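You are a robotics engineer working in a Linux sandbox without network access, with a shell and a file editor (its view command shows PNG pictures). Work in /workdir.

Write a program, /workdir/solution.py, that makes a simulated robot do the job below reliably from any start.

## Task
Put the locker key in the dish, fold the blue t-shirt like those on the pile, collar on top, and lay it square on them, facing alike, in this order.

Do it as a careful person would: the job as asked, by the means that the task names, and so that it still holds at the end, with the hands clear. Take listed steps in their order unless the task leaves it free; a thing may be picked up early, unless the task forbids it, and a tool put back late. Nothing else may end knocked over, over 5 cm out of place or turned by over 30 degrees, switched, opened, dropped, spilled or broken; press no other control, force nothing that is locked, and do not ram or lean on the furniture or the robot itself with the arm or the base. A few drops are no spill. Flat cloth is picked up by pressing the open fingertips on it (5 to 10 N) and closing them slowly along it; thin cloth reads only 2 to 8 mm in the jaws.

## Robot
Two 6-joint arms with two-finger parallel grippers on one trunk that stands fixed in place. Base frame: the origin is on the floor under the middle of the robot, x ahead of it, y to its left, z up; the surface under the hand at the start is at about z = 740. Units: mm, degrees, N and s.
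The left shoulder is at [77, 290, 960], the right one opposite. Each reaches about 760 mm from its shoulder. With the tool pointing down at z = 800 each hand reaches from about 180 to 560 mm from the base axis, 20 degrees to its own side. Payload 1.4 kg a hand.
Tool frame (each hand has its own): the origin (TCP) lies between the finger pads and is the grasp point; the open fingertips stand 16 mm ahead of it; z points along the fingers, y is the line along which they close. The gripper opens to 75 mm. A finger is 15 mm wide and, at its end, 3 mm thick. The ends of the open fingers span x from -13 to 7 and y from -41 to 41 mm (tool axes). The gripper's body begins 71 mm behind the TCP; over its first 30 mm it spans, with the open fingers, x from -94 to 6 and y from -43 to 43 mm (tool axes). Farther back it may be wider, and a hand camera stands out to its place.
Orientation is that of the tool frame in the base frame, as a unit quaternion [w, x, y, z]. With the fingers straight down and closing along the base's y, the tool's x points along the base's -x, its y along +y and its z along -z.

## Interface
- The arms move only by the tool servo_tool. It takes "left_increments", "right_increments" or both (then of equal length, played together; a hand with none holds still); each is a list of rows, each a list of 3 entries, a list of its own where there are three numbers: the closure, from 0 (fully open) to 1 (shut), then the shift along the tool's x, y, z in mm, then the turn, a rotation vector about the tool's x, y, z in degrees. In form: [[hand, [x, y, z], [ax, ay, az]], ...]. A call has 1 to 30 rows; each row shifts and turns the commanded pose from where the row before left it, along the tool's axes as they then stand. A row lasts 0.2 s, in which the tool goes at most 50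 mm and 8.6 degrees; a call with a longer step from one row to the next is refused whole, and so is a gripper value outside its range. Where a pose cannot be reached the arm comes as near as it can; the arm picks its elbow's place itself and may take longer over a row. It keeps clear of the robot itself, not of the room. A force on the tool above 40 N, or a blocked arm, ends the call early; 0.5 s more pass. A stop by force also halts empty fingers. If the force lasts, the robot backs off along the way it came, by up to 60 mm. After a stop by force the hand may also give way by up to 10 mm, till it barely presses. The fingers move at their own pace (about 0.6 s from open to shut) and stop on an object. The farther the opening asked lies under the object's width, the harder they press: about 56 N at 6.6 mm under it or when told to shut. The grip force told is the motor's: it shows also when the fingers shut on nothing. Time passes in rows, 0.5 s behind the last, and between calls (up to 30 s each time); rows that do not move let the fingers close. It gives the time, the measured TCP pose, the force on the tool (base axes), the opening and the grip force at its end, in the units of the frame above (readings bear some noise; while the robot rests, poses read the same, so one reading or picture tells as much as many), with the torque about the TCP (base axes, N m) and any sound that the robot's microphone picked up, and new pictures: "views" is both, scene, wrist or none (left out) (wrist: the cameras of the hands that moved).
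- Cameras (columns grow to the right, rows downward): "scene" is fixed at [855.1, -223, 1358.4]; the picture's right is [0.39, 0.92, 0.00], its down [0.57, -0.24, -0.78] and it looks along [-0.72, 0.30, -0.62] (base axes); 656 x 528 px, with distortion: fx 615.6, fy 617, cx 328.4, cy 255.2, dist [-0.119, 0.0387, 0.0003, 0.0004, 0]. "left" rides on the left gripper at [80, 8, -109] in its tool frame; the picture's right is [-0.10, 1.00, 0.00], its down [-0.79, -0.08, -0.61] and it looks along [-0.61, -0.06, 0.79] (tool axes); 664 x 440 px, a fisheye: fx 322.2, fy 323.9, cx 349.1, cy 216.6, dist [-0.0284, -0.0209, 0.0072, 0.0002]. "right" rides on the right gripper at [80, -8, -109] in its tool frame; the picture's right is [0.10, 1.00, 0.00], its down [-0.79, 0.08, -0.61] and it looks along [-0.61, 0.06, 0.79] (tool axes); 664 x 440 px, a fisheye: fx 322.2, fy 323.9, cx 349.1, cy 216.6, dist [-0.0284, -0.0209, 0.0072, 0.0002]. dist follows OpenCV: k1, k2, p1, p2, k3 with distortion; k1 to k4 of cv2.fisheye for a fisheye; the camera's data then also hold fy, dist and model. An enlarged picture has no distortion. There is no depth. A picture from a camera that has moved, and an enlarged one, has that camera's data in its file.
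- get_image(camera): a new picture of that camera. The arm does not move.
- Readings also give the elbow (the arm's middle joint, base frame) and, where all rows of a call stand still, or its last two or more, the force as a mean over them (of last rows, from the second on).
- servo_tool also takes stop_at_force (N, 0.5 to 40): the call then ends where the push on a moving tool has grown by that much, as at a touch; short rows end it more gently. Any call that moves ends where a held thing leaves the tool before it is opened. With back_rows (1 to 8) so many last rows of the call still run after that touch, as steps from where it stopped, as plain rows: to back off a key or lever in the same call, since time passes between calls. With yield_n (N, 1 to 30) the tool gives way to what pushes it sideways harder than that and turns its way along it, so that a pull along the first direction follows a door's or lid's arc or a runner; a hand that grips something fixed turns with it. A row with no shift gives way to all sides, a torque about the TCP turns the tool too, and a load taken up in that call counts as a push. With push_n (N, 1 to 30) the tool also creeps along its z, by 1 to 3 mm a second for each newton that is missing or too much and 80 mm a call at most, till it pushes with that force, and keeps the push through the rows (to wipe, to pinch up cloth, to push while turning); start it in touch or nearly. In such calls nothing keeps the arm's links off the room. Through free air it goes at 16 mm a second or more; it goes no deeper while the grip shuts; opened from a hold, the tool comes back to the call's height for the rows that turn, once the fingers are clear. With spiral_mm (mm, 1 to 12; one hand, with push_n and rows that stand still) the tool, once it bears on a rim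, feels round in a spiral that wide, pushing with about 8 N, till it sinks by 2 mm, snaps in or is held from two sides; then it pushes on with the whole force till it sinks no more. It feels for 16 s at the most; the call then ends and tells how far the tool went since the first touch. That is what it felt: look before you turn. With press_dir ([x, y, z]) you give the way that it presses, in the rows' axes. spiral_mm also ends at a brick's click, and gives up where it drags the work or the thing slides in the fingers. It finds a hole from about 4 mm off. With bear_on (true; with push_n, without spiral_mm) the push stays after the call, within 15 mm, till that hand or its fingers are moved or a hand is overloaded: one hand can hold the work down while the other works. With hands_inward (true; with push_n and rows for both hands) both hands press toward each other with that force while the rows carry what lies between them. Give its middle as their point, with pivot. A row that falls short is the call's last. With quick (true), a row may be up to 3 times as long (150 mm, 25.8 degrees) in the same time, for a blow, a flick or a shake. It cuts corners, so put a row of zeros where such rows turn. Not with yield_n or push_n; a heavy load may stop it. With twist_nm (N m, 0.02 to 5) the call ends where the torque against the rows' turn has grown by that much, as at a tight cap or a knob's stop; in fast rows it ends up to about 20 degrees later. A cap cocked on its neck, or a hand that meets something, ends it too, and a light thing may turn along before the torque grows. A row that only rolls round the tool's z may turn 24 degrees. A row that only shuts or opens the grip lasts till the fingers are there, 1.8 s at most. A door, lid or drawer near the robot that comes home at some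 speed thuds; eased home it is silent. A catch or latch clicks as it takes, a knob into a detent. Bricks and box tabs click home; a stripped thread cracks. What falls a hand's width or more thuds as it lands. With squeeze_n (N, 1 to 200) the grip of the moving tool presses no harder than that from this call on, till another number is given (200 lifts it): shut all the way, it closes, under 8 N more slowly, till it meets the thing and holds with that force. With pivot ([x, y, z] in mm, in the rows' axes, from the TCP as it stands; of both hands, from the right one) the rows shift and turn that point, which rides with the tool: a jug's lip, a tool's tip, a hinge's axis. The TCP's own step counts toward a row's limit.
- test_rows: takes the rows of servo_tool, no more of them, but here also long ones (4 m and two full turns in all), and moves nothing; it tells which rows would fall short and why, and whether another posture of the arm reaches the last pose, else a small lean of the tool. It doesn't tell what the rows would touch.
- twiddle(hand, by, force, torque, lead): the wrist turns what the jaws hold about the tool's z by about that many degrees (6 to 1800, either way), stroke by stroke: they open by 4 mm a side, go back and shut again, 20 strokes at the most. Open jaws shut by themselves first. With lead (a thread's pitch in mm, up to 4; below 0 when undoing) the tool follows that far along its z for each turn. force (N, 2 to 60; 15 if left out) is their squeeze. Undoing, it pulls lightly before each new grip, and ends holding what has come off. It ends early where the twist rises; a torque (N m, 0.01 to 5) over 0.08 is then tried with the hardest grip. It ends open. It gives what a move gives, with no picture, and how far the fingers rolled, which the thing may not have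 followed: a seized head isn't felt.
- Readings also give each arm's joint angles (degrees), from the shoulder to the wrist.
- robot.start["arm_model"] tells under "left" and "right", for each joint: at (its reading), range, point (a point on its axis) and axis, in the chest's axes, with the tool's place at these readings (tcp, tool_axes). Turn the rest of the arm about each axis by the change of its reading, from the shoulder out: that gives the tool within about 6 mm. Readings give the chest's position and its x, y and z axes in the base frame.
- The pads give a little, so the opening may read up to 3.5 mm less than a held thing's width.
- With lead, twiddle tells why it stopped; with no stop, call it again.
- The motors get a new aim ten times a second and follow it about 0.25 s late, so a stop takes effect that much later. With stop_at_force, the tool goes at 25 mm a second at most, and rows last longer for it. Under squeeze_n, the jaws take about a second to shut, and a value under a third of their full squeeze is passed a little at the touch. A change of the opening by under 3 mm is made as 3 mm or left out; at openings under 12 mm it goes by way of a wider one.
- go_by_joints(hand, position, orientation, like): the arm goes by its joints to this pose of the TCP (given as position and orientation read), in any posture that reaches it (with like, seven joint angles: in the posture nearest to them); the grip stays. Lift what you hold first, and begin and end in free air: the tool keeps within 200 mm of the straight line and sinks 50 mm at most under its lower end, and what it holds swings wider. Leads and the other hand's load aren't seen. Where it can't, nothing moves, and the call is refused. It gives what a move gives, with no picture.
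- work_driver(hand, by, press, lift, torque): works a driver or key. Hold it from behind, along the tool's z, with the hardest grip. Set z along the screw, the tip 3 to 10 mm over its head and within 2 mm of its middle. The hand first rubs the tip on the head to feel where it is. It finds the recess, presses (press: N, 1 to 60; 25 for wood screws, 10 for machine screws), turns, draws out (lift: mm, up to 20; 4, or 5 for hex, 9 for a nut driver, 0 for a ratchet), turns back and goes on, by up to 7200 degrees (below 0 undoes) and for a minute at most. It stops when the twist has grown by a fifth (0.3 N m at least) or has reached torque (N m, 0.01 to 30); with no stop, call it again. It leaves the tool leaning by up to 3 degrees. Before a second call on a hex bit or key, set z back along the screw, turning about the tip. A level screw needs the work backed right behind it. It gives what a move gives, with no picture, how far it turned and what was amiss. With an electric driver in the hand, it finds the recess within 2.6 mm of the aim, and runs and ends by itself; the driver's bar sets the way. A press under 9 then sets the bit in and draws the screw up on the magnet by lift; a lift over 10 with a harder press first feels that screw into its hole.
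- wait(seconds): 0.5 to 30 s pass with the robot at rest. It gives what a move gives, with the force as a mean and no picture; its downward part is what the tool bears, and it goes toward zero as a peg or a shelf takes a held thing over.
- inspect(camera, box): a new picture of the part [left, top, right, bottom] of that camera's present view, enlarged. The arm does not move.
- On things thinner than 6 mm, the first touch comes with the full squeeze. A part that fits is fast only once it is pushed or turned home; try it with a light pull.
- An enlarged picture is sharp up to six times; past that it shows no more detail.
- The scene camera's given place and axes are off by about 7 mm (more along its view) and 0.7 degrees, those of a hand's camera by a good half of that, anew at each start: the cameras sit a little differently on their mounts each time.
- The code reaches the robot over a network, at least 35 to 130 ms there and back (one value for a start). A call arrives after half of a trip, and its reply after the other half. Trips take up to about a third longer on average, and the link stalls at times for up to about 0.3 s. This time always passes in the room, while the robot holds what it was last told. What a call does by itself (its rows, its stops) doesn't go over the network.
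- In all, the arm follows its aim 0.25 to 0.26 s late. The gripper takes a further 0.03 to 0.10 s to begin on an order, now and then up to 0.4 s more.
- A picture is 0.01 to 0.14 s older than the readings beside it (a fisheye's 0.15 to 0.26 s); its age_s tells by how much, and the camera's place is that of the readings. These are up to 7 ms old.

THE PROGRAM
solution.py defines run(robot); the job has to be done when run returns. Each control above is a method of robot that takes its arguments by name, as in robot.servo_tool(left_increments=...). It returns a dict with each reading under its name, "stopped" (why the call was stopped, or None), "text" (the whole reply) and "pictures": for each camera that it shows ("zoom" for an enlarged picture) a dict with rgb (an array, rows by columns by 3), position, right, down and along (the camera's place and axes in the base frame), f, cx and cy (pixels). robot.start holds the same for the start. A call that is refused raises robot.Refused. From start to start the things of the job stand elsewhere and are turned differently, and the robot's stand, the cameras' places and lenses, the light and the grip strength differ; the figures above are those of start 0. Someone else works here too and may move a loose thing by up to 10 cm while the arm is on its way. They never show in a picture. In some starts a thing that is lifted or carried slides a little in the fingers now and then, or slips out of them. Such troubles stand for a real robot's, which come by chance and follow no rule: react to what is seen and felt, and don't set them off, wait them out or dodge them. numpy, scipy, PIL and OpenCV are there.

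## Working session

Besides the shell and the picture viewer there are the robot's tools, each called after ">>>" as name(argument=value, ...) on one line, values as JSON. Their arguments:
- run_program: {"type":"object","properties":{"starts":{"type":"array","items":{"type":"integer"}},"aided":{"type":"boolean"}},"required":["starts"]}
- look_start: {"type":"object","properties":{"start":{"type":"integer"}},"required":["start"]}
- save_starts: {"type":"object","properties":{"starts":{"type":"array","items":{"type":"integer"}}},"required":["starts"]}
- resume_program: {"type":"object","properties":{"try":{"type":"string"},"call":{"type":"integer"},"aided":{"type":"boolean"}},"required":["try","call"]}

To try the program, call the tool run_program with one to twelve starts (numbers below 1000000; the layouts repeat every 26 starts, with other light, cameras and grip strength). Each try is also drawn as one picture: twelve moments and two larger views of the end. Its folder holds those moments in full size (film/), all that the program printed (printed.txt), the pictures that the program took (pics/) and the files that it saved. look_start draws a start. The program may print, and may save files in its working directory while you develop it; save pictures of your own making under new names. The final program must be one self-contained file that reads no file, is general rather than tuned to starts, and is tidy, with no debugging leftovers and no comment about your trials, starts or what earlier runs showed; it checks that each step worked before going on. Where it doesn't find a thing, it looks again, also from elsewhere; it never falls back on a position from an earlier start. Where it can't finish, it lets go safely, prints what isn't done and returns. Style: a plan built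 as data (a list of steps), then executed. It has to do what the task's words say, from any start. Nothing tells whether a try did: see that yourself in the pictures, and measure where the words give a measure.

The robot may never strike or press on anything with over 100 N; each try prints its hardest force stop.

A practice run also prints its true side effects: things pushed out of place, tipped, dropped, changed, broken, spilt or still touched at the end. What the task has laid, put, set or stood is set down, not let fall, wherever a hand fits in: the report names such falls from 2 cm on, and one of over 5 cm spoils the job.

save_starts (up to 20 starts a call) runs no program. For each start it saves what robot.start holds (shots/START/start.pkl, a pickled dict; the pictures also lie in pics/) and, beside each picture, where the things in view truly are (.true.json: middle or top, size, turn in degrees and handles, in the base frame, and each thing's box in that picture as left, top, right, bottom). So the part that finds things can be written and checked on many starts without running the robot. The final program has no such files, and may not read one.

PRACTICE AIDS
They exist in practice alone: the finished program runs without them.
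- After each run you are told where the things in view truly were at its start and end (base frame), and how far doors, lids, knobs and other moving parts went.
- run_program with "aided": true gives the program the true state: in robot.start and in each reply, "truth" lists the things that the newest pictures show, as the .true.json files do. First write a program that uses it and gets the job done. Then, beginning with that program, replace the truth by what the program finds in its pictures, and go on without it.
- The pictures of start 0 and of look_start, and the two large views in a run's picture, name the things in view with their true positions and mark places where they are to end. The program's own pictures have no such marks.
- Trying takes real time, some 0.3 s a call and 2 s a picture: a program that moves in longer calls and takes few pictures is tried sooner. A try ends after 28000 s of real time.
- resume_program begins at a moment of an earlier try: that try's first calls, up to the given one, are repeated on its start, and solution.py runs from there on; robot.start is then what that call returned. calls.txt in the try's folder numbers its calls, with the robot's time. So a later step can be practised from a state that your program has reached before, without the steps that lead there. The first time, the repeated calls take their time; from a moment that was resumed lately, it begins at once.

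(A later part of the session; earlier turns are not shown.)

```bash
cd /workdir; cat dev/job.py
```

```text
# ---------------------------------------------------------------- the job
def outlook(tip, roll, lean):
    return Way(vec(*tip), roll, 0., vec(*lean, 0))


CORNERS = dict(left=outlook((308, 429, 1244), -55, (53, 1)), right=outlook((308, -429, 1244), 55, (53, -1)))
OVER_RIGHT = dict(left=outlook((230, 140, 1120), -3, (12, -25)), right=outlook((345, -221, 1319), -88, (61, -4)))
OVER_LEFT = dict(left=outlook((345, 221, 1319), 88, (61, 4)), right=outlook((230, -140, 1120), 3, (12, 25)))
LANE = 140.                                     # the y along which the shirt is spread
DISH_ASIDE = 485.                               # the y at which the dish is clear of the spread shirt
PILE_NEAR = Fit(vec(502, -350, TABLE), -62., 1.)    # where both hands reach over the pile
PILE_HEIGHT, SHIRT_HEIGHT = 39., 30.
LAYING = [  # the hands over the pile: to the left, height, step, turn, forward
    (-85, 534, 45, -6, 20), (-85, 535, 45, -6, 20), (-85, 536, 45, -6, 20),     # the shirt comes to rest
    (-65, 504, 40, -6, 20), (55, 369, 35, -12, 20), (212, 287, 35, -12, 20),    # its left side is laid down
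    (184, 267, 35, -10, 15), (-6, 182, 30, -4, 5), (-129, 14, 30, 0, 0)]        # its chest is drawn over that


def pair(stations, apart, roll=0., right_roll=0.):
    """Way points for both hands at the ends of a level line: (x, y, height, turn, step) of its middle."""
    ways = {h: [] for h in HANDS}
    for x, y, z, turn, step in stations:
        for h in HANDS:
            tip = vec(x, y, TABLE + 5 + z) + SIDE[h] * apart / 2 * toward(turn + 90)
            ahead, wanted = bearing(h, tip), roll + turn + right_roll * (h == 'right')
            ways[h].append(Way(tip, np.clip(wanted, ahead - 108, ahead + 108), step=step))
    return ways


class Job:
    def __init__(self, robot):
        self.arms = Arms(robot)
        self.dish_home = self.pile_home = self.pile = None
        self.label = Fit(STRIPE_TO_MIDDLE * X, 0., 1.)      # the pile as seen from the stripe on its top
        self.laid = False

    # ------------------------------------------------------------ shared moves
    def look(self, **ways):
        self.arms.move(**ways, rest=2, settle=True, views='wrist')
        views = [View(self.arms.now, h, self.arms.offsets[h]) for h in ways]
        self.arms.resync()
        return views

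    def look_round(self):
        return [view for poses in (OVER_LEFT, OVER_RIGHT, CORNERS) for view in self.look(**poses)]

    def holds(self, *hands):
        for h in hands:
            if not 1 < self.arms.gap(h) < 25:
                raise Trouble('the %s hand has no cloth' % h)

    def carry(self, **ways):
        self.arms.move(**ways, jolts=2)
        self.holds(*ways)

    def let_go(self, *hands):
        """Opens a little; the fingers then swing upright as they rise, so that no fold stays hung on them."""
        ways = {}
        for h in hands:
            w = self.arms.way[h]._replace(grip=.65)
            across = toward(w.roll + 90)
            swung = w._replace(lean=w.lean - 1.4 * (w.lean @ across) * across, grip=.55)
            ways[h] = [raised(w, 1.5), w, raised(w, 1.5), raised(w, 22, step=12), raised(swung, 40),
                       raised(swung, 50, roll=w.roll + 14), raised(swung, 60, roll=w.roll - 14),
                       Way(w.tip + 130 * Z, w.roll)]
        self.arms.move(**ways)

    def pinch(self, force=6., **grasps):
        """Pinches the cloth up from just above it; a hand that gets none presses harder."""
        missed = grasps
        for more in (0, 1.5, 3):
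            self.arms.pinch(**missed, force=force + more)
            dbg('gaps', [self.arms.gap(h) for h in grasps])  # DEV
            missed = {h: w for h, w in grasps.items() if self.arms.gap(h) < 1}
            if not missed:
                break
            self.arms.move(**{h: [raised(w, 4, grip=1.), raised(w, 6), raised(w, 6), raised(w, 35)]
                              for h, w in missed.items()})
        self.holds(*grasps)

    def take(self, choices, force=6.):
        """Pinches the cloth up with the first of these grasps that the arms can take."""
        for grasps in choices:
            if self.arms.clear(**{h: [raised(w, 170), raised(w, 70), w] for h, w in grasps.items()}):
                dbg('choice', [(round(w.roll), round(norm(w.lean))) for w in grasps.values()])  # DEV
                self.arms.move(**{h: [raised(w, 170), raised(w, 70)] for h, w in grasps.items()})
                self.pinch(force, **grasps)
                return grasps
        raise Trouble('the arms cannot take the cloth there')

    def stand_clear(self):
        """Sets down what the hands hold and takes them out of the way."""
        arms = self.arms
        busy = [h for h in HANDS if arms.way[h].grip > .9 and arms.gap(h) > 1]
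        lowered = {}
        for h in busy:
            w = arms.way[h]
            spot = vec(max(w.tip[0], self.front + 40), w.tip[1], 0)
            height = min(w.tip[2] - TABLE, 20 if arms.gap(h) > 25 else 60)
            lowered[h] = [Way(level(spot, w.tip[2] - TABLE)), Way(level(spot, height), step=30)]
        if busy:
            arms.move(**lowered)
            self.let_go(*busy)
        low = {h: raised(w, 130, step=30) for h, w in arms.way.items() if w.tip[2] < TABLE + 130}
        if low:
            arms.move(**low)
        for h in sorted(HANDS, key=lambda h: -SIDE[h] * arms.way[h].tip[1]):
            arms.move(**{h: CORNERS[h]})

    def survey(self):
        views = [View(self.arms.now, h) for h in HANDS if h in self.arms.now['pictures']] + self.look_round()
        self.arms.offsets = calibrate(views)
        self.front, self.views = table_edge(views[-6:]), views[-2:]
        dbg('survey', self.front, self.arms.offsets)  # DEV

    # ------------------------------------------------------------ the key and the dish
    def see_dish(self, near):
        """The dish from close by, and that picture; where it is gone, it is sought from afar."""
        grip = float(self.arms.way['left'].grip > .9)
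        for _ in range(3):
            view, = self.look(left=upright('left', level(near, 140), 0., grip))
            dish = Map([view], View.dark, 23.).fit(DISH, near, 130, span(0, 45, 3))
            dbg('dish', near, dish)  # DEV
            if dish.score > .45 and norm(dish.at - level(near)) < 50:
                return dish, view
            near = dish.at if dish.score > .45 else find_dish(self.look(left=CORNERS['left']._replace(grip=grip))).at
        raise Trouble('the dish is not in sight')

    def pick_key(self, hand, knob):
        """Lifts the key by its knob; tells how its blade stands to the hand."""
        arms, roll = self.arms, bearing(hand, knob)
        for _ in range(3):
            view, = self.look(**{hand: raised(upright(hand, knob, roll, 0.), 75)})
            seen = knob_pixel(view)
            if seen is None:
                raise Trouble('the key is not under the hand')
            was, knob = knob, view.ground(seen, knob[2] + 2)[0] - 2 * Z
            if norm(knob - was) < 25:
                break
        blade = blade_heading(view, knob)
        dbg('key', knob, blade)  # DEV
        off = wrap(blade - roll, 180)
        roll += off - np.clip(off, -40, 40)
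        grasp = upright(hand, knob + (hand == 'right') * 3 * Z - 2 * Z, roll, .2)
        arms.move(**{hand: [raised(grasp, 50), raised(grasp, 12, step=20)]})
        arms.creep(hand, grasp)
        arms.squeeze(hand, 1.)
        if not 26 < arms.gap(hand) < 38:
            arms.squeeze(hand, .2)
            raise Trouble('the key is not in the fingers')
        arms.move(**{hand: raised(grasp, 75, grip=1.)})
        return blade - roll

    def set_key(self, hand, goal, blade):
        """Sets the key down with its middle at the goal."""
        arms, roll = self.arms, bearing(hand, goal)
        down = upright(hand, goal + 10 * Z - 12 * toward(roll + blade), roll, 1.)
        arms.move(**{hand: [raised(down, 75), raised(down, 12, step=20)]})
        if arms.gap(hand) < 15:
            raise Trouble('the key has left the fingers')
        arms.creep(hand, down)
        arms.squeeze(hand, .38)
        arms.move(**{hand: [raised(down, 50, grip=.38, step=25), raised(down, 160, grip=.38)]})

    def key_into_dish(self):
        views, self.views = self.views or self.look(**CORNERS), None
        dish, knob = find_dish(views), find_key(views)
        if knob is None:
            knob = find_key(self.look_round())
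        if knob is None:
            raise Trouble('the key is not in sight')
        ahead = bearing('left', knob)
        if not can_reach('left', knob, ahead, 28 * toward(ahead)):
            spot = free_spot(views, self.front)
            self.set_key('right', spot, self.pick_key('right', knob))
            seen = find_key(self.look(right=CORNERS['right']))
            knob = level(spot, 12) if seen is None else seen
        if norm(level(knob) - dish.at) > 40:
            blade = self.pick_key('left', knob)
            self.arms.move(left=upright('left', level(dish.at, 95), 0., 1.))
            dish, _ = self.see_dish(dish.at)
            self.set_key('left', level(dish.at, 4), blade)
        self.dish = self.dish_with_key(dish.at)

    def dish_with_key(self, near):
        dish, view = self.see_dish(near)
        knob = find_key([view])
        if knob is None or abs((knob - dish.at) @ rot(Z, dish.angle))[:2].max() > 42:
            raise Trouble('the key is not in the dish')
        return dish

    def slide_dish(self, goal, near_enough):
        """Draws the dish along by its rim until it is seen at the goal."""
        arms, radii = self.arms, itertools.cycle((52, 64, 40))
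        radius = next(radii)
        for _ in range(6):
            dish = self.dish
            if norm(dish.at - goal) < near_enough:
                return
            roll = wrap(dish.angle, 90)
            rim = upright('left', level(dish.at, 9) + radius * toward(roll + 90), roll, .42)
            end = upright('left', rim.tip + goal - dish.at + 6 * unit(goal - dish.at), roll, 1.)
            arms.move(left=[raised(rim, 60), rim._replace(step=20)], rest=1)
            dbg('rim', arms.tip('left') - rim.tip)  # DEV
            if arms.tip('left')[2] < rim.tip[2] + 13:
                arms.squeeze('left', 1.)
            if 1 < arms.gap('left') < 15:
                arms.move(left=end._replace(step=30), rest=1)
            else:
                radius = next(radii)
            arms.squeeze('left', .65)
            arms.move(left=raised(arms.way['left'], 50, step=25))
            self.dish = self.dish_with_key(arms.way['left'].tip - 52 * toward(roll + 90))
        if norm(self.dish.at - goal) > 2 * near_enough:
            raise Trouble('the dish does not come where it should')

    def dish_aside(self):
        if self.dish_home is None:
            self.dish_home = self.dish.at
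        self.slide_dish(level((self.dish.at[0], max(self.dish.at[1], DISH_ASIDE))), 20)
        self.arms.move(left=CORNERS['left'])

    def dish_back(self):
        if self.dish_home is not None:
            self.dish = self.dish_with_key(self.dish.at)
            self.slide_dish(self.dish_home, 16)
            self.arms.move(left=CORNERS['left'])

    # ------------------------------------------------------------ the pile
    def see_stripe(self, near):
        """The stripe on top of a pile that stands about there."""
        pose, height = OVER_RIGHT['right'], PILE_HEIGHT + SHIRT_HEIGHT * self.laid
        for y in (np.clip(near.at[1] + 270, -221, -90), -300, -60):
            views = self.look(right=pose._replace(tip=vec(pose.tip[0], y, pose.tip[2])))
            stripe = find_stripe(views, placed(near, -STRIPE_TO_MIDDLE, 0), near.angle, height)
            dbg('pile', near[:2], stripe)  # DEV
            if stripe:
                return stripe
        raise Trouble('the pile is not in sight')

    def see_pile(self, near):
        stripe = self.see_stripe(near)
        self.pile = Fit(placed(stripe, *self.label.at[:2]), stripe.angle + self.label.angle, 1.)

    def drag_pile(self, push):
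        """Slides the pile by pressing on its top."""
        points, headings, piles = push_path(self.pile, push, 20)
        points, headings = points + [points[-1] + 14 * toward(headings[-1])], np.r_[headings, headings[-1]]
        ways = [Way(p + (PILE_HEIGHT + 2) * Z, bearing('right', p), 1.) for p in points]
        forces = [5.3 * toward(a) - 6 * Z for a in headings]
        self.arms.move(right=[raised(ways[0], 130), raised(ways[0], 45), raised(ways[0], 22, step=15)])
        self.arms.shove('right', [raised(ways[0], k) for k in (14, 7, 0, 0, 0, 0, 0)] + ways + ways[-1:] * 4,
                        [-f * Z for f in (0, 0, 0, 1.5, 3, 4.5, 6)] + forces + forces[-1:] + [-f * Z for f in (4.8, 2.4, 0)])
        self.arms.move(right=raised(ways[-1], 130))
        return push, piles[-1]

    def push_pile(self, pushes):
        """Slides the pile by its side, with the fingertips just over the table, by the first push that has room."""
        arms = self.arms
        for push in pushes:
            ways, room = side_push(self.pile, push)
            if room > -4:
                break
        else:
            raise Trouble('the hand cannot get at the pile')
        dbg('push', np.round([push.point.real, push.point.imag, np.degrees(np.angle(push.way)), push.amount]), room, ways[0].roll, ways[0].lean)  # DEV
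        _, headings, piles = push_path(self.pile, push, 22)
        first, last = toward(headings[0]), toward(headings[-1])
        ways = [ways[0]._replace(tip=ways[0].tip - k * STAND_OFF * first) for k in (1, .5)] + ways
        arms.move(right=[raised(ways[0], 160), raised(ways[0], 60), raised(ways[0], 16, step=20)])
        try:
            arms.creep('right', *ways)
        except Trouble as e:
            dbg('STOP', e)  # DEV
        dbg('pushed')  # DEV
        end = arms.way['right']
        end = end._replace(tip=end.tip - .7 * STAND_OFF * last + 14 * Z, step=20)
        arms.move(right=[end, raised(end, 170, step=47)])
        return push, piles[-1]

    def slide_pile(self, goal, leftmost, tolerance):
        """Slides the pile, a push at a time, until it is seen at the goal within so many mm and degrees."""
        in_vain = []

        def off(pile, other):
            return max(norm(pile.at - other.at) / tolerance[0], abs(pile.angle - other.angle) / tolerance[1])
        for count in range(10):
            if off(self.pile, goal) < 1 + .05 * count:
                return
            was = self.pile
            pushes = next_pushes(was, goal, min(self.front + 90, goal.at[0]), leftmost, not self.laid, in_vain)
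            if not pushes:
                break
            if not self.laid: dbg('drag', np.round([pushes[0].point.real, np.degrees(np.angle(pushes[0].way)), pushes[0].amount]))  # DEV
            push, expected = self.push_pile(pushes) if self.laid else self.drag_pile(pushes[0])
            self.see_pile(expected)
            dbg('at', self.pile[:2], goal[:2])  # DEV
            if push.amount > 30 and off(self.pile, was) < .25 * off(expected, was):
                in_vain.append(push.point)
        if off(self.pile, goal) > 1.6:
            raise Trouble('the pile does not come where it should')

    def fetch_pile(self):
        self.see_pile(self.pile or Fit(vec(540, -480, TABLE), 0., 1.))
        self.pile_home = self.pile_home or self.pile
        self.slide_pile(PILE_NEAR, -120, (18, 6))

    def pile_back(self):
        if self.pile_home:
            self.see_pile(self.pile)
            self.slide_pile(self.pile_home, 0, (21, 13))
            self.arms.move(right=CORNERS['right'])

    # ------------------------------------------------------------ the shirt
    def find_corner(self, outline, near, radius, angle, looks):
        """A corner of the hem, from the first of these looks that shows it well."""
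        fits = []
        for poses in looks:
            fits.append(Map(self.look(**poses)).fit(outline, near, radius, span(angle, 21, 3)))
            dbg('corner', fits[-1])  # DEV
            if fits[-1].score > .7:
                break
        best = max(fits, key=lambda fit: fit.score)
        if best.score < .45:
            raise Trouble('a corner of the hem is not in sight')
        return best

    def spread(self):
        """Takes the hem by its corners, lifts the shirt and draws it flat toward the robot."""
        arms = self.arms
        corner = self.find_corner(NEAR_HEM_CORNER, vec(self.front + 60, 230, 0), 150, -90,
                                  [dict(right=OVER_LEFT['right']), dict(left=CORNERS['left'])])
        spot = placed(corner, 20, 26)
        near = upright('right', spot, bearing('right', spot) - 20, .4)
        arms.move(right=[Way(vec(max(self.front + 90, 330), -50, 950), 45, .4), raised(near, 70)])
        self.pinch(right=near)
        end = level(spot + vec(3, -376, 0), 60)
        self.carry(right=[raised(near, 40, grip=1.), Way(end + vec(-10, 170, 0), near.roll), Way(end, 90)])
        corner = self.find_corner(FAR_HEM_CORNER, end + 432 * toward(67), 70, -23,
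                                  [dict(left=CORNERS['left']), dict(left=sighting('left', level(end) + 432 * toward(67), -20))])
        far = upright('left', placed(corner, 22, -22), corner.angle, .4)
        arms.move(left=raised(far, 70))
        self.pinch(left=far)
        for path in ([(430, 250, 47), (330, 560, 47), (330, 705, 40), (330, 706, 40)],
                     [(560, 690, 47), (620, 650, 47), (665, 595, 45), (680, 560, 40), (270, 200, 35), (268, 25, 35)]):
            self.carry(**pair([(x, LANE, z, 0, step) for x, z, step in path], 460, 0, 120))
        self.let_go(*HANDS)

    def fold_in_half(self):
        """Lifts the shirt by both sides at its waist, so that it hangs double, and lays it down chest up."""
        views = self.look(**CORNERS)
        stripe, top = find_stripe(views, vec(600, LANE, 0), 0., shortest=100.), Map(views)
        if not stripe or norm(stripe.at - vec(605, LANE, TABLE)) > 90 or abs(stripe.angle) > 25:
            raise Trouble('the shirt does not lie flat, chest up')
        stripe = stripe._replace(angle=.8 * stripe.angle + .3)
        line = placed(stripe, -136, 0)
        reach = {h: top.extent(line, stripe.angle + 90 * SIDE[h], 275) for h in HANDS}
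        dbg('flat', stripe, reach)  # DEV
        self.take([{h: upright(h, line + (reach[h] - 20) * toward(stripe.angle + 90 * SIDE[h]), stripe.angle + 90, .4)
                    for h in HANDS}])
        x, y, _ = line
        self.half = Fit(vec(max(331, self.front + 14), LANE, TABLE), -5., 1.)
        apart = max(sum(reach.values()) - 30, 445)
        self.carry(**pair([(x, y, 60, stripe.angle, 30), (x + 30, LANE, 410, 0, 40)], apart, 90))
        ways = pair([(*placed(self.half, d, 0)[:2], z, self.half.angle, step) for d, z, step in
                     ((min(370, 715 - self.half.at[0]), 385, 47), (100, 100, 47), (0, 14, 25))], apart, 90)
        for h in HANDS:
            ways[h][-1] = ways[h][-1]._replace(lean=30 * toward(self.half.angle))
        self.carry(**ways)
        self.let_go(*HANDS)

    def sight_pile(self):
        """The pile as each hand sees it from near where it will lay the shirt."""
        self.see_pile(self.pile)
        pile = self.pile
        stripe, seen = placed(pile, -STRIPE_TO_MIDDLE, 0), {}
        dbg('mark', Fit(stripe, pile.angle, 1))  # DEV
        for h in ('right', 'left'):
            views = self.look(**{h: sighting(h, placed(pile, -STRIPE_TO_MIDDLE, -40) + PILE_HEIGHT * Z, pile.angle, 300.)})
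            seen[h] = find_stripe(views, stripe, pile.angle, PILE_HEIGHT) or pile._replace(at=stripe)
            dbg('sight', seen[h])  # DEV
            if h == 'right':
                self.arms.move(right=CORNERS['right'])
        angle = np.mean([pile.angle] + [s.angle for s in seen.values()])
        return {h: Fit(s.at + STRIPE_TO_MIDDLE * toward(angle), angle, 1.) for h, s in seen.items()}

    def sight_half(self):
        """The doubled shirt: its stripe as the left hand sees it, its neck as the right does, and how far it reaches."""
        far = self.look(**CORNERS)
        stripe = find_stripe(far, placed(self.half, 125, 0), self.half.angle, 8.)
        if not stripe:
            raise Trouble('the shirt does not lie doubled, chest up')
        crease = Map(far, height=6.).fit([(0, 160), (0, -160)], placed(stripe, -125, 0), 40, span(self.half.angle, 12, 1))
        axis = Fit(stripe.at, (stripe.angle + crease.angle) / 2, 1.)
        back = Map(far, height=6.).extent(placed(axis, 0, -REAR_INSET), axis.angle + 180, 180)
        dbg('half', stripe, crease.angle, crease.score, back)  # DEV
        if crease.score < .5 or not 90 < back < 175:
            raise Trouble('the shirt does not lie doubled')
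        left, right = self.look(left=sighting('left', placed(axis, -62, 10), axis.angle, 370.),
                                right=sighting('right', placed(axis, 175, -90), axis.angle))
        chest = find_stripe([left], axis.at, axis.angle, 8.) or axis
        shoulders = Map([right], height=5.)
        neck = shoulders.fit(NECKLINE, placed(axis, STRIPE_TO_NECK, 0), 44, span(axis.angle, 14, 2), 6)
        dbg('close', chest, neck)  # DEV
        if neck.score < .55:
            neck = axis._replace(at=placed(axis, STRIPE_TO_NECK, 0))
        angle = (axis.angle + 2 * heading(neck.at - chest.at)) / 3
        chest, neck = chest._replace(angle=angle), neck._replace(angle=angle)
        back = (back + Map([left], height=8.).extent(placed(chest, 0, -REAR_INSET), angle + 180, 180)) / 2
        front = STRIPE_TO_NECK - 70 + shoulders.extent(placed(neck, -70, -FORE_INSET), angle, 100)
        dbg('reach', back, front, angle)  # DEV
        return chest, neck, back, front

    def fold_onto_pile(self):
        """Lifts the doubled shirt along the line of its right fold and lays it to and fro, so that both sides go under."""
        piles = self.sight_pile()
        chest, neck, back, front = self.sight_half()
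        ahead = min(165, front - 22, STRIPE_TO_HEM - 2 * back - 28)
        rear, fore = placed(chest, V['inset'] - back, -REAR_INSET), placed(neck, ahead - STRIPE_TO_NECK, -FORE_INSET)
        roll = chest.angle
        grasps = self.take((dict(left=Way(rear, roll - a, .25, lean * toward(roll - a)),
                                 right=upright('right', fore, roll + b, .25))
                            for a, b in ((0, 0), (12, 0), (15, 12), (24, 20), (32, 28), (42, 36))
                            for lean in (14, 25, 36)), 8.)
        apart = norm(fore - rear) + V['taut']
        along = (ahead - STRIPE_TO_NECK + V['inset']) / 2 - 8
        x, y, _ = (rear + fore) / 2
        ways = pair([(x, y, 100, roll + 90, 30), (x - 30, y - 10, 400, roll + 70, 40),
                     (x - 60, y - 60, 550, roll + 55, 40)], apart, -90)
        for h, grasp in grasps.items():
            ways[h][0] = raised(grasp, 100, grip=1., step=30)
            ways[h][1] = ways[h][1]._replace(lean=grasp.lean)
        self.carry(**ways)
        ways = {h: pair([(*placed(pile, along + shift, across)[:2], z + PILE_HEIGHT, pile.angle + 90 + turn, step)
                         for across, z, step, turn, shift in LAYING], apart, -90)[h] for h, pile in piles.items()}
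        for h, pile in piles.items():
            end = ways[h][-1]
            ways[h][-1] = end._replace(tip=end.tip + SIDE[h] * (V['taut'] - 8) / 2 * toward(pile.angle), lean=30 * toward(pile.angle + 90))
        self.carry(**{h: w[:3] for h, w in ways.items()})
        self.laid = True
        self.carry(**{h: w[3:] for h, w in ways.items()})
        self.let_go(*HANDS)
        self.slack, self.under = 8 + .4 * (165 - ahead), piles['right']

    def smooth_collar(self):
        """The collar has sagged in the air; the open fingertips draw it forward, which smooths the chest."""
        arms, pile = self.arms, self.under
        arms.move(left=CORNERS['left'])
        self.look(right=sighting('right', placed(pile, 30, 0) + 60 * Z, pile.angle, 380.)); dbg('laid0', self.slack)  # DEV
        first = upright('right', placed(pile, LENGTH / 2 - 60, 0) + (PILE_HEIGHT + 12) * Z, pile.angle, 0.)
        length = min(self.slack, 30.) + V['more']
        ways = [first._replace(tip=first.tip + d * toward(pile.angle)) for d in np.linspace(0, length, 5)]
        press, pull = -V['press'] * Z, 2 * toward(pile.angle)
        arms.move(right=[raised(first, 80), raised(first, 28, step=20)])
        arms.shove('right', [raised(first, k) for k in (18, 9, 0, 0, 0)] + ways + ways[-1:] * 4,
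                   [k * press for k in (0, 0, 0, .5, 1)] + [press + pull] * 7 + [press / 2, 0 * Z])
        dbg('drawn', (arms.tip('right') - first.tip) @ rot(Z, pile.angle), length)  # DEV
        arms.move(right=[raised(ways[-1], 25, step=12), raised(ways[-1], 110)])

    def check_pile(self):
        """Looks whether the shirt lies square on the pile, and notes where its stripe is on it."""
        pile = self.under
        views = self.look(right=sighting('right', placed(pile, 30, 0) + 60 * Z, pile.angle, 380.))
        reach = borders(views, pile, PILE_HEIGHT)
        dbg('laid', reach)  # DEV
        stripe = self.see_stripe(self.pile)
        label = Fit((self.pile.at - stripe.at) @ rot(Z, stripe.angle), self.pile.angle - stripe.angle, 1.)
        dbg('label', label)  # DEV
        if norm(label.at - self.label.at) > 45 or abs(label.angle) > 14:
            raise Trouble('the shirt does not lie square on the pile')
        self.label = label


Step = namedtuple('Step', 'name act tries tidies', defaults=(False,))
PLAN = [
    Step('look over the table', Job.survey, 2),
    Step('put the key in the dish', Job.key_into_dish, 4),
    Step('make room by moving the dish aside', Job.dish_aside, 2),
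    Step('spread the shirt', Job.spread, 2),
    Step('bring the pile within reach of both hands', Job.fetch_pile, 2),
    Step('fold the shirt in half', Job.fold_in_half, 2),
    Step('fold its sides under and lay it on the pile', Job.fold_onto_pile, 2),
    Step('smooth its collar', Job.smooth_collar, 1),
    Step('make sure that it lies square', Job.check_pile, 2),
    Step('put the pile back', Job.pile_back, 2, tidies=True),
    Step('put the dish back', Job.dish_back, 2, tidies=True),
]


def attempt(job, step):
    """Whether the step came out right in one of its tries; after each failure the hands let go and stand clear."""
    for _ in range(step.tries):
        try:
            dbg('==', step.act.__name__)  # DEV
            step.act(job)
            return True
        except (Trouble, job.arms.robot.Refused) as trouble:
            print('Could not %s: %s.' % (step.name, trouble))
            dbg('TROUBLE', trouble)  # DEV
        for _ in range(2):
            with contextlib.suppress(Trouble, job.arms.robot.Refused):
                job.stand_clear()
                break
    return False


def run(robot):
    job, undone = Job(robot), []
    vary()  # DEV
    for step in PLAN:
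        if (undone and not step.tidies) or not attempt(job, step):
            undone.append(step.name)
        save(job.arms)  # DEV
    job.look(**CORNERS); job.see_pile(job.pile); dbg('end'); save(job.arms)  # DEV
    print('Not done: %s.' % '; '.join(undone) if undone else 'Done.')
```

```bash
cd /workdir; cat dev/see.py dev/cal.py dev/shape.py dev/push.py dev/dbg.py dev/e9.py
```

```text
# ---------------------------------------------------------------- pictures
FINGERS = np.array([[250, 160], [284, 160], [292, 315], [420, 315], [414, 156], [450, 156],
                    [590, 320], [530, 440], [170, 440], [120, 320]])


class View:
    """A hand camera's picture, placed by the arm's joint angles and their offsets."""

    def __init__(self, reply, hand, offsets=np.zeros(6)):
        self.hand, self.camera = hand, reply['pictures'][hand]
        c = self.camera
        self.rgb, self.read_at = c['rgb'], np.array(c['position'], float)
        self.read_axes = np.c_[c['right'], c['down'], c['along']]
        self.lens = np.array([[c['f'], 0, c['cx']], [0, c['fy'], c['cy']], [0, 0, 1.]]), np.array(c['dist'], float)
        self.jacobian = jacobian(hand, joints(reply, hand), self.read_at)
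        self.free = np.ones(self.rgb.shape[:2], 'u1')
        cv2.fillPoly(self.free, [FINGERS], 0)
        shut = int(1.15 * (75 - reply[hand + '_finger_gap']))
        if shut > 3:
            cv2.rectangle(self.free, (250, 156), (292 + shut, 440), 0, -1)
            cv2.rectangle(self.free, (414 - shut, 156), (450, 440), 0, -1)
        self.place(offsets)

    def place(self, offsets):
        d = self.jacobian @ np.radians(offsets)
        self.at, self.axes = self.read_at + 1000 * d[:3], Rot.from_rotvec(d[3:]).as_matrix() @ self.read_axes

    def pixels(self, points):
        (K, k), d = self.lens, (points - self.at) @ self.axes
        r = np.hypot(d[..., 0], d[..., 1]) + 1e-9
        a = np.arctan2(r, d[..., 2])
        s = a * np.polyval(np.r_[k[::-1], 1], a * a) / r
        return np.where(a < 1.05, K[0, 0] * d[..., 0] * s + K[0, 2], -9).astype('f4'), \
            (K[1, 1] * d[..., 1] * s + K[1, 2]).astype('f4')

    def rays(self, pixels):
        n = cv2.fisheye.undistortPoints(np.asarray(pixels, float).reshape(-1, 1, 2), *self.lens)[:, 0]
        n = np.c_[n, np.ones(len(n))]
        return n / np.linalg.norm(n, axis=1, keepdims=True)

    def ground(self, pixels, z=TABLE):
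        d = self.rays(pixels) @ self.axes.T
        return self.at + d * ((z - self.at[2]) / d[:, 2])[:, None]

    def sample(self, image, points):
        return cv2.remap(image, *self.pixels(points), cv2.INTER_LINEAR)

    @functools.cache
    def colours(self):
        """The picture's colours as fractions of the table's."""
        rgb = cv2.GaussianBlur(self.rgb, (0, 0), .8).astype('f4') + 2
        grey = rgb.mean(2)
        return rgb / np.median(rgb[(grey > .85 * np.percentile(grey[self.free > 0], 93)) & (self.free > 0)], 0)

    def cloth(self):
        c = self.colours()
        return (c[..., 2] > 1.25 * c[..., 0]) & (c.mean(2) < .7) | self.stripe()

    def stripe(self):
        r, g, b = np.moveaxis(self.colours(), 2, 0)
        return (r > 1.7 * b) & (g > 1.25 * b) & (r > .4)

    def dark(self):
        c = self.colours()
        return (c[..., 2] < 1.25 * c[..., 0]) & (c.max(2) < .45)


def grid(box, pitch, z):
    """Points at height z over (x0, x1, y0, y1), laid out as a picture with the far left corner first."""
    x, y = np.meshgrid(np.arange(box[1], box[0], -pitch), np.arange(box[3], box[2], -pitch), indexing='ij')
    return np.dstack([x, y, np.full(x.shape, z)])


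def blobs(mask):
    """The connected parts of a mask, the largest first."""
    n, labels, stats, _ = cv2.connectedComponentsWithStats(mask.astype('u1'))
    return [labels == k + 1 for k in np.argsort(-stats[1:, cv2.CC_STAT_AREA])[:8]]


def knob_pixel(view):
    """Where the key's red knob is in the picture, or None."""
    c = view.colours()
    red = (c[..., 0] > 1.9 * c[..., 1]) & (c[..., 0] > 1.9 * c[..., 2]) & (c[..., 1] < 1.35 * c[..., 2]) \
        & (c[..., 0] > .2) & (view.free > 0)
    for blob in blobs(cv2.morphologyEx(red.astype('u1'), cv2.MORPH_CLOSE, np.ones((5, 5)))):
        hull = cv2.convexHull(cv2.findNonZero(blob.astype('u1')))
        m = cv2.moments(hull)
        if m['m00'] < 40 or not view.free[cv2.dilate(blob.astype('u1'), np.ones((5, 5))) > 0].all():
            continue
        pixel = vec(m['m10'], m['m01']) / m['m00']
        width = 2 * np.sqrt(m['m00'] / np.pi) * norm(view.ground(pixel, TABLE + 12)[0] - view.at) / view.lens[0][0, 0]
        if 22 < width < 46:
            return pixel


Fit = namedtuple('Fit', 'at angle score')


class Map:
    """A top view of one kind of thing, by the nearest camera: 1 where it is, -1 where it is not, 0 where none sees."""
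    BOX, PITCH = (120, 980, -860, 780), 2.

    def __init__(self, views, kind=View.cloth, height=3., solid=False):
        points = grid(self.BOX, self.PITCH, TABLE + height)
        self.points, self.value = points, np.zeros(points.shape[:2], 'f4')
        nearest = np.full(self.value.shape, np.inf)
        for w in views:
            distance = np.linalg.norm(points - w.at, axis=2)
            seen = (w.sample(w.free.astype('f4'), points) > .99) & (distance < nearest)
            mask = kind(w).astype('f4')
            value = w.sample(mask, points)
            if solid:       # the sides of a block show beside its top; its foot tells them apart
                value = np.minimum(value, w.sample(mask, points - height * Z))
            self.value[seen], nearest[seen] = 2 * value[seen] - 1, distance[seen]

    def cell(self, p):
        return np.stack([self.BOX[3] - p[..., 1], self.BOX[1] - p[..., 0]], -1) / self.PITCH

    def inside(self, polygon):
        return cv2.fillPoly(np.zeros(self.value.shape, 'u1'), [np.rint(self.cell(polygon)).astype('i4')], 1) > 0

    def extent(self, start, angle, limit, width=16.):
        """How far the thing reaches from a point along a heading."""
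        steps = np.arange(0, limit, 1.)
        points = start + steps[:, None, None] * toward(angle) + span(0, width / 2)[:, None] * toward(angle + 90)
        value = cv2.remap(self.value, *np.moveaxis(self.cell(points), 2, 0).astype('f4'), cv2.INTER_LINEAR).mean(1)
        return steps[np.argmax(np.cumsum(np.where(value > 0, .5, 1) * value))]

    def fit(self, outline, near, radius, angles, band=9):
        """Where, and how turned, a piece of outline (the thing on its left) fits best; the score is 1 at most."""
        line = np.vstack([np.linspace(a, b, int(norm(np.subtract(b, a))) + 1) for a, b in zip(outline, outline[1:])])
        inward = np.gradient(line, axis=0) @ [[0, 1], [-1, 0]]
        inward /= np.linalg.norm(inward, axis=1, keepdims=True) + 1e-9
        depth = np.arange(-band + .5, band)
        probes = np.pad((line + depth[:, None, None] * inward).reshape(-1, 2), ((0, 0), (0, 1)))
        weight = np.repeat(np.sign(depth), len(line)) / len(probes)
        k, r = int(np.linalg.norm(probes, axis=1).max() / self.PITCH) + 2, int(radius / self.PITCH)
        u, v = np.rint(self.cell(near)).astype(int)
        patch = cv2.warpAffine(self.value, vec([1, 0, k + r - u], [0, 1, k + r - v]), (2 * (k + r) + 1,) * 2)
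        best = Fit(level(near), 0., -1.)
        for angle in angles:
            kernel = np.zeros((2 * k + 1,) * 2, 'f4')
            np.add.at(kernel, tuple(np.rint(k - (probes @ rot(Z, angle).T)[:, :2] / self.PITCH).astype(int).T), weight)
            _, score, _, (du, dv) = cv2.minMaxLoc(cv2.matchTemplate(patch, kernel, cv2.TM_CCORR))
            if score > best.score:
                best = Fit(vec(self.BOX[1] - (v + dv - r) * self.PITCH, self.BOX[3] - (u + du - r) * self.PITCH, TABLE),
                           float(angle), score)
        return best


def placed(fit, x, y):
    """The point (x, y) of a fitted thing, on the table."""
    return fit.at + x * toward(fit.angle) + y * toward(fit.angle + 90)


def rectangle(length, width):
    return [(length / 2 * i, width / 2 * j) for i, j in ((1, 1), (-1, 1), (-1, -1), (1, -1), (1, 1))]


def span(middle, half, step=2.):
    return middle + np.arange(-half, half + .01, step)


# ---------------------------------------------------------------- finding the joints' offsets
OFFSET_SPREAD = vec(.35, .35, .35, 2.5, 2.5, 2.5) # degrees, fixed for a run
JOINT_PLAY = vec(.1, .1, .1, .5, .4, 1.)          # degrees, from picture to picture


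def features(view):
    u, v = view.pixels(grid((150, 950, -800, 700), 1.5, TABLE + 15))
    grey = (255 * np.clip(view.colours().mean(2) / 1.15, 0, 1) ** .6).astype('u1')
    usable = cv2.erode(cv2.remap(view.free, u, v, cv2.INTER_NEAREST), np.ones((13, 13)))
    points, marks = cv2.SIFT_create(1200, contrastThreshold=.008).detectAndCompute(
        cv2.remap(grey, u, v, cv2.INTER_LINEAR), usable)
    p = np.array([k.pt for k in points], 'f4').reshape(-1, 2)
    if len(p) < 8:
        return None
    return p, marks, view.rays(np.hstack([cv2.remap(m, p[:, :1], p[:, 1:], cv2.INTER_LINEAR) for m in (u, v)]))


def matches(views):
    found, pairs = [features(w) for w in views], []
    for a, b in itertools.combinations(range(len(views)), 2):
        if found[a] is None or found[b] is None:
            continue
        (pa, ma, ra), (pb, mb, rb) = found[a], found[b]
        ij = [(m.queryIdx, m.trainIdx) for m, n in cv2.BFMatcher().knnMatch(ma, mb, k=2)
              if m.distance < .8 * n.distance and norm(pa[m.queryIdx] - pb[m.trainIdx]) < 90]
        if len(ij) >= 8:
            i, j = np.array(ij).T
            good = cv2.estimateAffine2D(pa[i], pb[j], ransacReprojThreshold=20.)[1]
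            if good is not None and good.sum() >= 6:
                pairs += [(a, b, ra[m], rb[n]) for m, n in np.array(ij)[good[:, 0] > 0][:100]]
    return pairs


def calibrate(views):
    """The joint offsets of both arms with which the pictures agree about the things on the table."""
    pairs = matches(views)
    if len(pairs) < 40:
        raise Trouble('the pictures have too little in common')
    ia, ib, ra, rb = (np.array(c) for c in zip(*pairs))
    band = vec(TABLE - 10, TABLE + 75)

    def errors(x):
        x = x.reshape(-1, 6)
        for w, play in zip(views, x[2:]):
            w.place(x[HANDS.index(w.hand)] * OFFSET_SPREAD + play * JOINT_PLAY)
        axes, at = np.array([w.axes for w in views]), np.array([w.at for w in views])
        a, b = np.einsum('nij,nj->ni', axes[ia], ra), np.einsum('nij,nj->ni', axes[ib], rb)
        d, ab = at[ib] - at[ia], (a * b).sum(1)
        far, near = ((at[ia, 2, None] - band) / np.maximum(-a[:, 2:], .05)).T
        t = np.clip(((d * a).sum(1) - ab * (d * b).sum(1)) / np.maximum(1 - ab * ab, 1e-6), near, far)
        seen = a * t[:, None] - d
        return 320 * (seen / np.linalg.norm(seen, axis=1, keepdims=True) - b)

    x = np.zeros(6 * (2 + len(views)))
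    for soft in (30, 20, 10, 5, 3, 2, 1.5, 1.5):
        e = errors(x)
        weight = 1 / (1 + (e * e).sum(1, keepdims=True) / soft ** 2) / max(1.5, soft / 4)
        J = np.array([((errors(x + 1e-3 * d) - e) * weight).ravel() * 1e3 for d in np.eye(len(x))]).T
        x = x - np.linalg.solve(J.T @ J + np.eye(len(x)), J.T @ (e * weight).ravel() + x)
    errors(x)
    return {h: x[6 * i:6 * i + 6] * OFFSET_SPREAD for i, h in enumerate(HANDS)}


# ---------------------------------------------------------------- outlines (x toward the collar, y to the left)
NEAR_HEM_CORNER = [(0, 80), (0, 0), (80, 0)]
FAR_HEM_CORNER = [(45, 0), (0, 0), (0, -140)]
HALF_NECKLINE = [(0, 0), (2, 45), (8, 60), (18, 69), (8, 78), (0, 100)]
NECKLINE = [(x, -y) for x, y in HALF_NECKLINE[:0:-1]] + HALF_NECKLINE
LENGTH, WIDTH = 352., 272.              # of a folded shirt
STRIPE_TO_MIDDLE, STRIPE_TO_NECK, STRIPE_TO_HEM = 47., 198., 440.
REAR_INSET, FORE_INSET = 139., 135.     # from the shirt's middle line to where it is held for a side fold
DISH = rectangle(110, 110)


def table_edge(views):
    """The x of the table's near edge."""
    points = grid((140, 420, -300, 300), 2., TABLE)
    rises = []
    for w in views:
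        shade = np.where(w.sample(w.free, points) > 0, w.sample(w.colours().min(2), points), np.nan)
        rises.append(np.clip(shade[:-4] - shade[4:], -.15, .15))
    return points[2 + np.argmax(np.nansum(np.hstack(rises), 1)), 0, 0]


def find_dish(views):
    return Map(views, View.dark, 14.).fit(DISH, vec(440, 350, 0), 290, span(0, 45, 6))


def free_spot(views, front):
    """A bare place on the table that both hands reach."""
    cloth = Map(views)
    room = cv2.distanceTransform((cloth.value < 0).astype('u1'), cv2.DIST_L2, 3) * cloth.PITCH
    free = cloth.points[(room > 52) & (cloth.points[..., 0] > front + 42) & (cloth.points[..., 1] < 100)]
    if not len(free):
        raise Trouble('there is no bare place to pass the key')
    return level(free[np.argmin(np.linalg.norm(free - vec(60, 300, TABLE), axis=1))])


def find_key(views):
    """The middle of the key's knob, from one picture or more, or None."""
    seen = [(w, p) for w, p in ((w, knob_pixel(w)) for w in views) if p is not None]
    if not seen:
        return None
    guesses = [np.array([w.ground(p, TABLE + h)[0] for w, p in seen]) for h in np.arange(12, 80, 2.)]
    return min(guesses, key=lambda g: g.std(0).sum() + .08 * g[0, 2]).mean(0)


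def blade_heading(view, knob):
    """The way that the key's blade points: the darkest grey spoke round the knob."""
    angles = np.arange(0, 360, 5.)
    ring = np.array([[knob - 6 * Z + r * toward(a) for r in range(26, 38, 2)] for a in angles])
    shade = np.where(view.sample(view.cloth().astype('u1') | ~view.free & 1, ring) > 0, 1,
                     view.sample(view.colours().max(2), ring)).mean(1)
    return angles[np.argmax(np.minimum(np.roll(shade, 4), np.roll(shade, -4)) - shade)]


def find_stripe(views, near, angle, height=4., shortest=140.):
    """The middle of the stripe on a shirt's chest and the way to the collar; None unless all of it shows."""
    top = Map(views, View.stripe, height)
    mask = (top.value > 0) & (np.linalg.norm(top.points - level(near), axis=2) < 260)
    parts = blobs(cv2.dilate(mask.astype('u1'), np.ones((15, 15))))
    points = top.points[parts[0] & mask] if parts else []
    if len(points) < 60:
        return None
    along = np.linalg.svd(points - points.mean(0), full_matrices=False)[2][0]
    ends = np.percentile((points - points.mean(0)) @ along, [1, 99])
    if np.ptp(ends) < shortest:
        return None
    return Fit(level(points.mean(0) + ends.mean() * along), angle + wrap(heading(along) + 90 - angle, 180), np.ptp(ends))


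def borders(views, pile, height):
    """How far the cloth at a pile reaches from its middle: to the back, the right, the front and the left."""
    top = Map(views, height=height, solid=True)
    mask = (top.value > 0) & (np.linalg.norm(top.points - pile.at, axis=2) < LENGTH)
    parts = blobs(cv2.morphologyEx(mask.astype('u1'), cv2.MORPH_OPEN, np.ones((3, 3))))
    if not parts:
        raise Trouble('the pile is not in sight')
    points = ((top.points[parts[0]] - pile.at) @ rot(Z, pile.angle))[:, :2]
    return np.r_[-points.min(0), points.max(0)]


# ---------------------------------------------------------------- sliding the pile (points of the table as complex numbers)
FRICTION_RADIUS = 120.
TOP_LEVER = .5              # pressing on top draws the middle of the friction toward the fingers
STAND_OFF = 40.
HAND_HULL = np.array([(x, y * (3 + 22 * t), 16 - 87 * t) for t in (0, .3, .5, .75, 1) for x in (7, -13 - 65 * t) for y in (-1, 1)]
                     + [(x, y * 50, -71) for x in (-94, 6) for y in (-1, 1)]
                     + [(x, y * 28, z) for x, z in ((58, -90), (102, -90), (102, -130)) for y in (-1, 1)])
Push = namedtuple('Push', 'point way lever amount')


def flat(p):
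    return p[0] + 1j * p[1]


def slid(push):
    """How the pile's middle shifts, in the pile's own axes, and how it turns under (arrays of) pushes."""
    turn = push.amount * push.lever * (np.conj(push.point) * push.way).imag / FRICTION_RADIUS ** 2
    return (1 - push.lever) * push.point * (1 - np.exp(1j * turn)) \
        + push.way * push.amount * np.exp(.5j * turn) * np.sinc(turn / 2 / np.pi), turn


def next_pushes(pile, goal, nearest, leftmost, from_top, in_vain):
    """Pushes by the right hand, ranked by how well they and up to two more bring the pile to the goal."""
    a, b = LENGTH / 2, WIDTH / 2
    rim = [(-a + 1j * y, 1) for y in np.linspace(35 - b, b - 35, 5)] \
        + [(x + side * b, -side) for side in (1j, -1j) for x in np.linspace(48 - a, a - 82, 5)]
    spots = [(point, way * np.exp(1j * slant), 1.) for point, way in rim for slant in (-.35, 0, .35)
             if point not in in_vain]
    if from_top:
        spots = [(x, np.exp(1j * np.radians(k)), TOP_LEVER) for x in (50 - a, 0, a - 65) for k in range(0, 360, 15)]
    amounts = np.geomspace(12, 230 if from_top else 130, 10)
    pushes = Push(*(np.array(c) for c in zip(*[(*s, d) for s in spots for d in amounts])))
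    shift, turn = slid(pushes)
    base, corners = flat((60, -300)), [x * a + 1j * y * b for x in (-1, 1) for y in (-1, 1)]

    def outcome(at, angle, effort):
        at, angle, effort = at[:, None], angle[:, None], effort[:, None]
        axis, end, end_axis = np.exp(1j * angle), at + np.exp(1j * angle) * shift, np.exp(1j * (angle + turn))
        bad = (end.real < nearest) | (np.max([(end + end_axis * c).imag for c in corners], 0) > leftmost) | (abs(turn) > .9)
        for middle, ax, back in ((at, axis, STAND_OFF * (not from_top)), (end, end_axis, 0)):
            arm = middle + ax * (pushes.point - back * pushes.way) - base
            inward = -(ax * pushes.way * np.conj(arm)).real / abs(arm)
            bad = bad | (abs(arm) > 660) | (arm.real < 200) | (not from_top) & (abs(arm) + back * -inward > 585 - 75 * inward)
        miss = np.hypot(abs(end - flat(goal.at)), (130 if from_top else 80) * (angle + turn - np.radians(goal.angle)))
        return end, angle + turn, effort + 5 + .04 * pushes.amount + .1 * miss + 1e3 * bad, miss

    states, first = (vec(1) * flat(pile.at), np.radians([pile.angle]), vec(0)), None
    best = np.full(len(shift), np.inf)
    for _ in range(3):
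        *states, miss = outcome(*states)
        cost = states[2] + miss
        first = np.broadcast_to(np.arange(len(shift)) if first is None else first[:, None], cost.shape)
        np.minimum.at(best, first, cost)
        keep = np.argsort(cost, None)[:900]
        states, first = [s.ravel()[keep] for s in states], first.ravel()[keep]
    return [Push(*(c[k] for c in pushes)) for k in np.argsort(best)[:30] if best[k] < 1e3]


def push_path(pile, push, pitch):
    """The places that the fingertips pass, the heading of the push at each, and the pile as it then stands."""
    axis = np.exp(1j * np.radians(pile.angle))
    shift, turn = slid(push)
    rows = int(max(push.amount, abs(shift + (np.exp(1j * turn) - 1) * push.point)) / pitch) + 2
    shift, turn = slid(push._replace(amount=np.linspace(0, push.amount, rows)))
    points = flat(pile.at) + axis * (shift + np.exp(1j * turn) * push.point)
    piles = [pile._replace(at=level(pile.at + vec(s.real, s.imag, 0)), angle=pile.angle + np.degrees(t))
             for s, t in zip(axis * shift, turn)]
    return [vec(p.real, p.imag, TABLE) for p in points], pile.angle + np.degrees(np.angle(push.way) + turn), piles


def room_for_hand(pile, way):
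    """How far the hand stays from a shirt that lies on the pile while the fingertips touch the pile."""
    p, R = tool_pose(way.tip, way.roll, way.lean)
    u, v, h = ((p + HAND_HULL @ R.T - pile.at) @ rot(Z, pile.angle)).T
    aside = np.maximum(abs(u) - LENGTH / 2, abs(v) - WIDTH / 2)
    room = np.maximum(aside - aside[:4].min(), h - 85)[4:] * 30 / h[4:].clip(30, 50)
    return min(room.min(), 2 * (h[4:].min() - 20), 9 * inverse('right', p, R)[1] - 18)


def side_push(pile, push):
    """Way points for a push on the side of the pile, in the hand's roomiest pose, and that room."""
    points, headings, piles = push_path(pile, push, 22)

    def way(k, roll, lean):
        ahead, roll = toward(headings[k]), roll + headings[k] - headings.mean()
        tip = points[k] + 16 * Z - 6 * ahead
        return Way(tip, roll, 1., reaching('right', tip, roll, lean * ahead))

    def room(pose):
        return min(room_for_hand(piles[k], way(k, *pose)) for k in (0, -1))
    pose = max(itertools.product(span(bearing('right', points[len(points) // 2]), 100, 10), (8, 14, 20)),
               key=lambda pose: min(room(pose), 8) - .3 * pose[1])
    return [way(k, *pose) for k in range(len(points))], room(pose)

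# DEVBLOCK
import pickle, os, time
np.set_printoptions(precision=1,suppress=True,linewidth=160)
T0=[time.time()]
def dbg(*a):
    with open('dbg.txt','a') as f: print(*a,file=f)
def note(s):
    r=s.now; r['cmd']=dict(s.command); r['offsets']=s.offsets; s.log.append(r)
    out=f"#{len(s.log)-1} t={r['t']} ({time.time()-T0[0]:.0f}s) {''.join(k[0] for k in r.get('pictures',{}))}"; T0[0]=time.time()
    for h in HANDS:
        p,R=s.pose(h)
        out+=f" | {h[0]} {p.round().astype(int)} e{(p-s.command[h][0]).round().astype(int)} F{np.round(r[h+'_contact_force']).astype(int)} g{r[h+'_finger_gap']}"
    dbg(out, r['stopped'] or '', [l for l in r['text'].split('\n') if not l.startswith(('t:','left_','right_','chest','left joints','right joints'))] or '')
def save(s): pickle.dump(s.log,open('log.pkl','wb'))
def variant(): return int(os.getcwd().split('start')[-1].split('_')[0])//26
def truth(s,name='blue t-shirt'):
    for r in s.log[::-1]:
        for t in r.get('truth',[]):
            if t['name']==name and 'centre' in t: return t
# ENDDEV

V={}
def vary():
    v=variant()
    V.update(inset=[9,14][v%2],taut=[15,22][v//2%2],press=4,more=[10,18][v//4%2])
```

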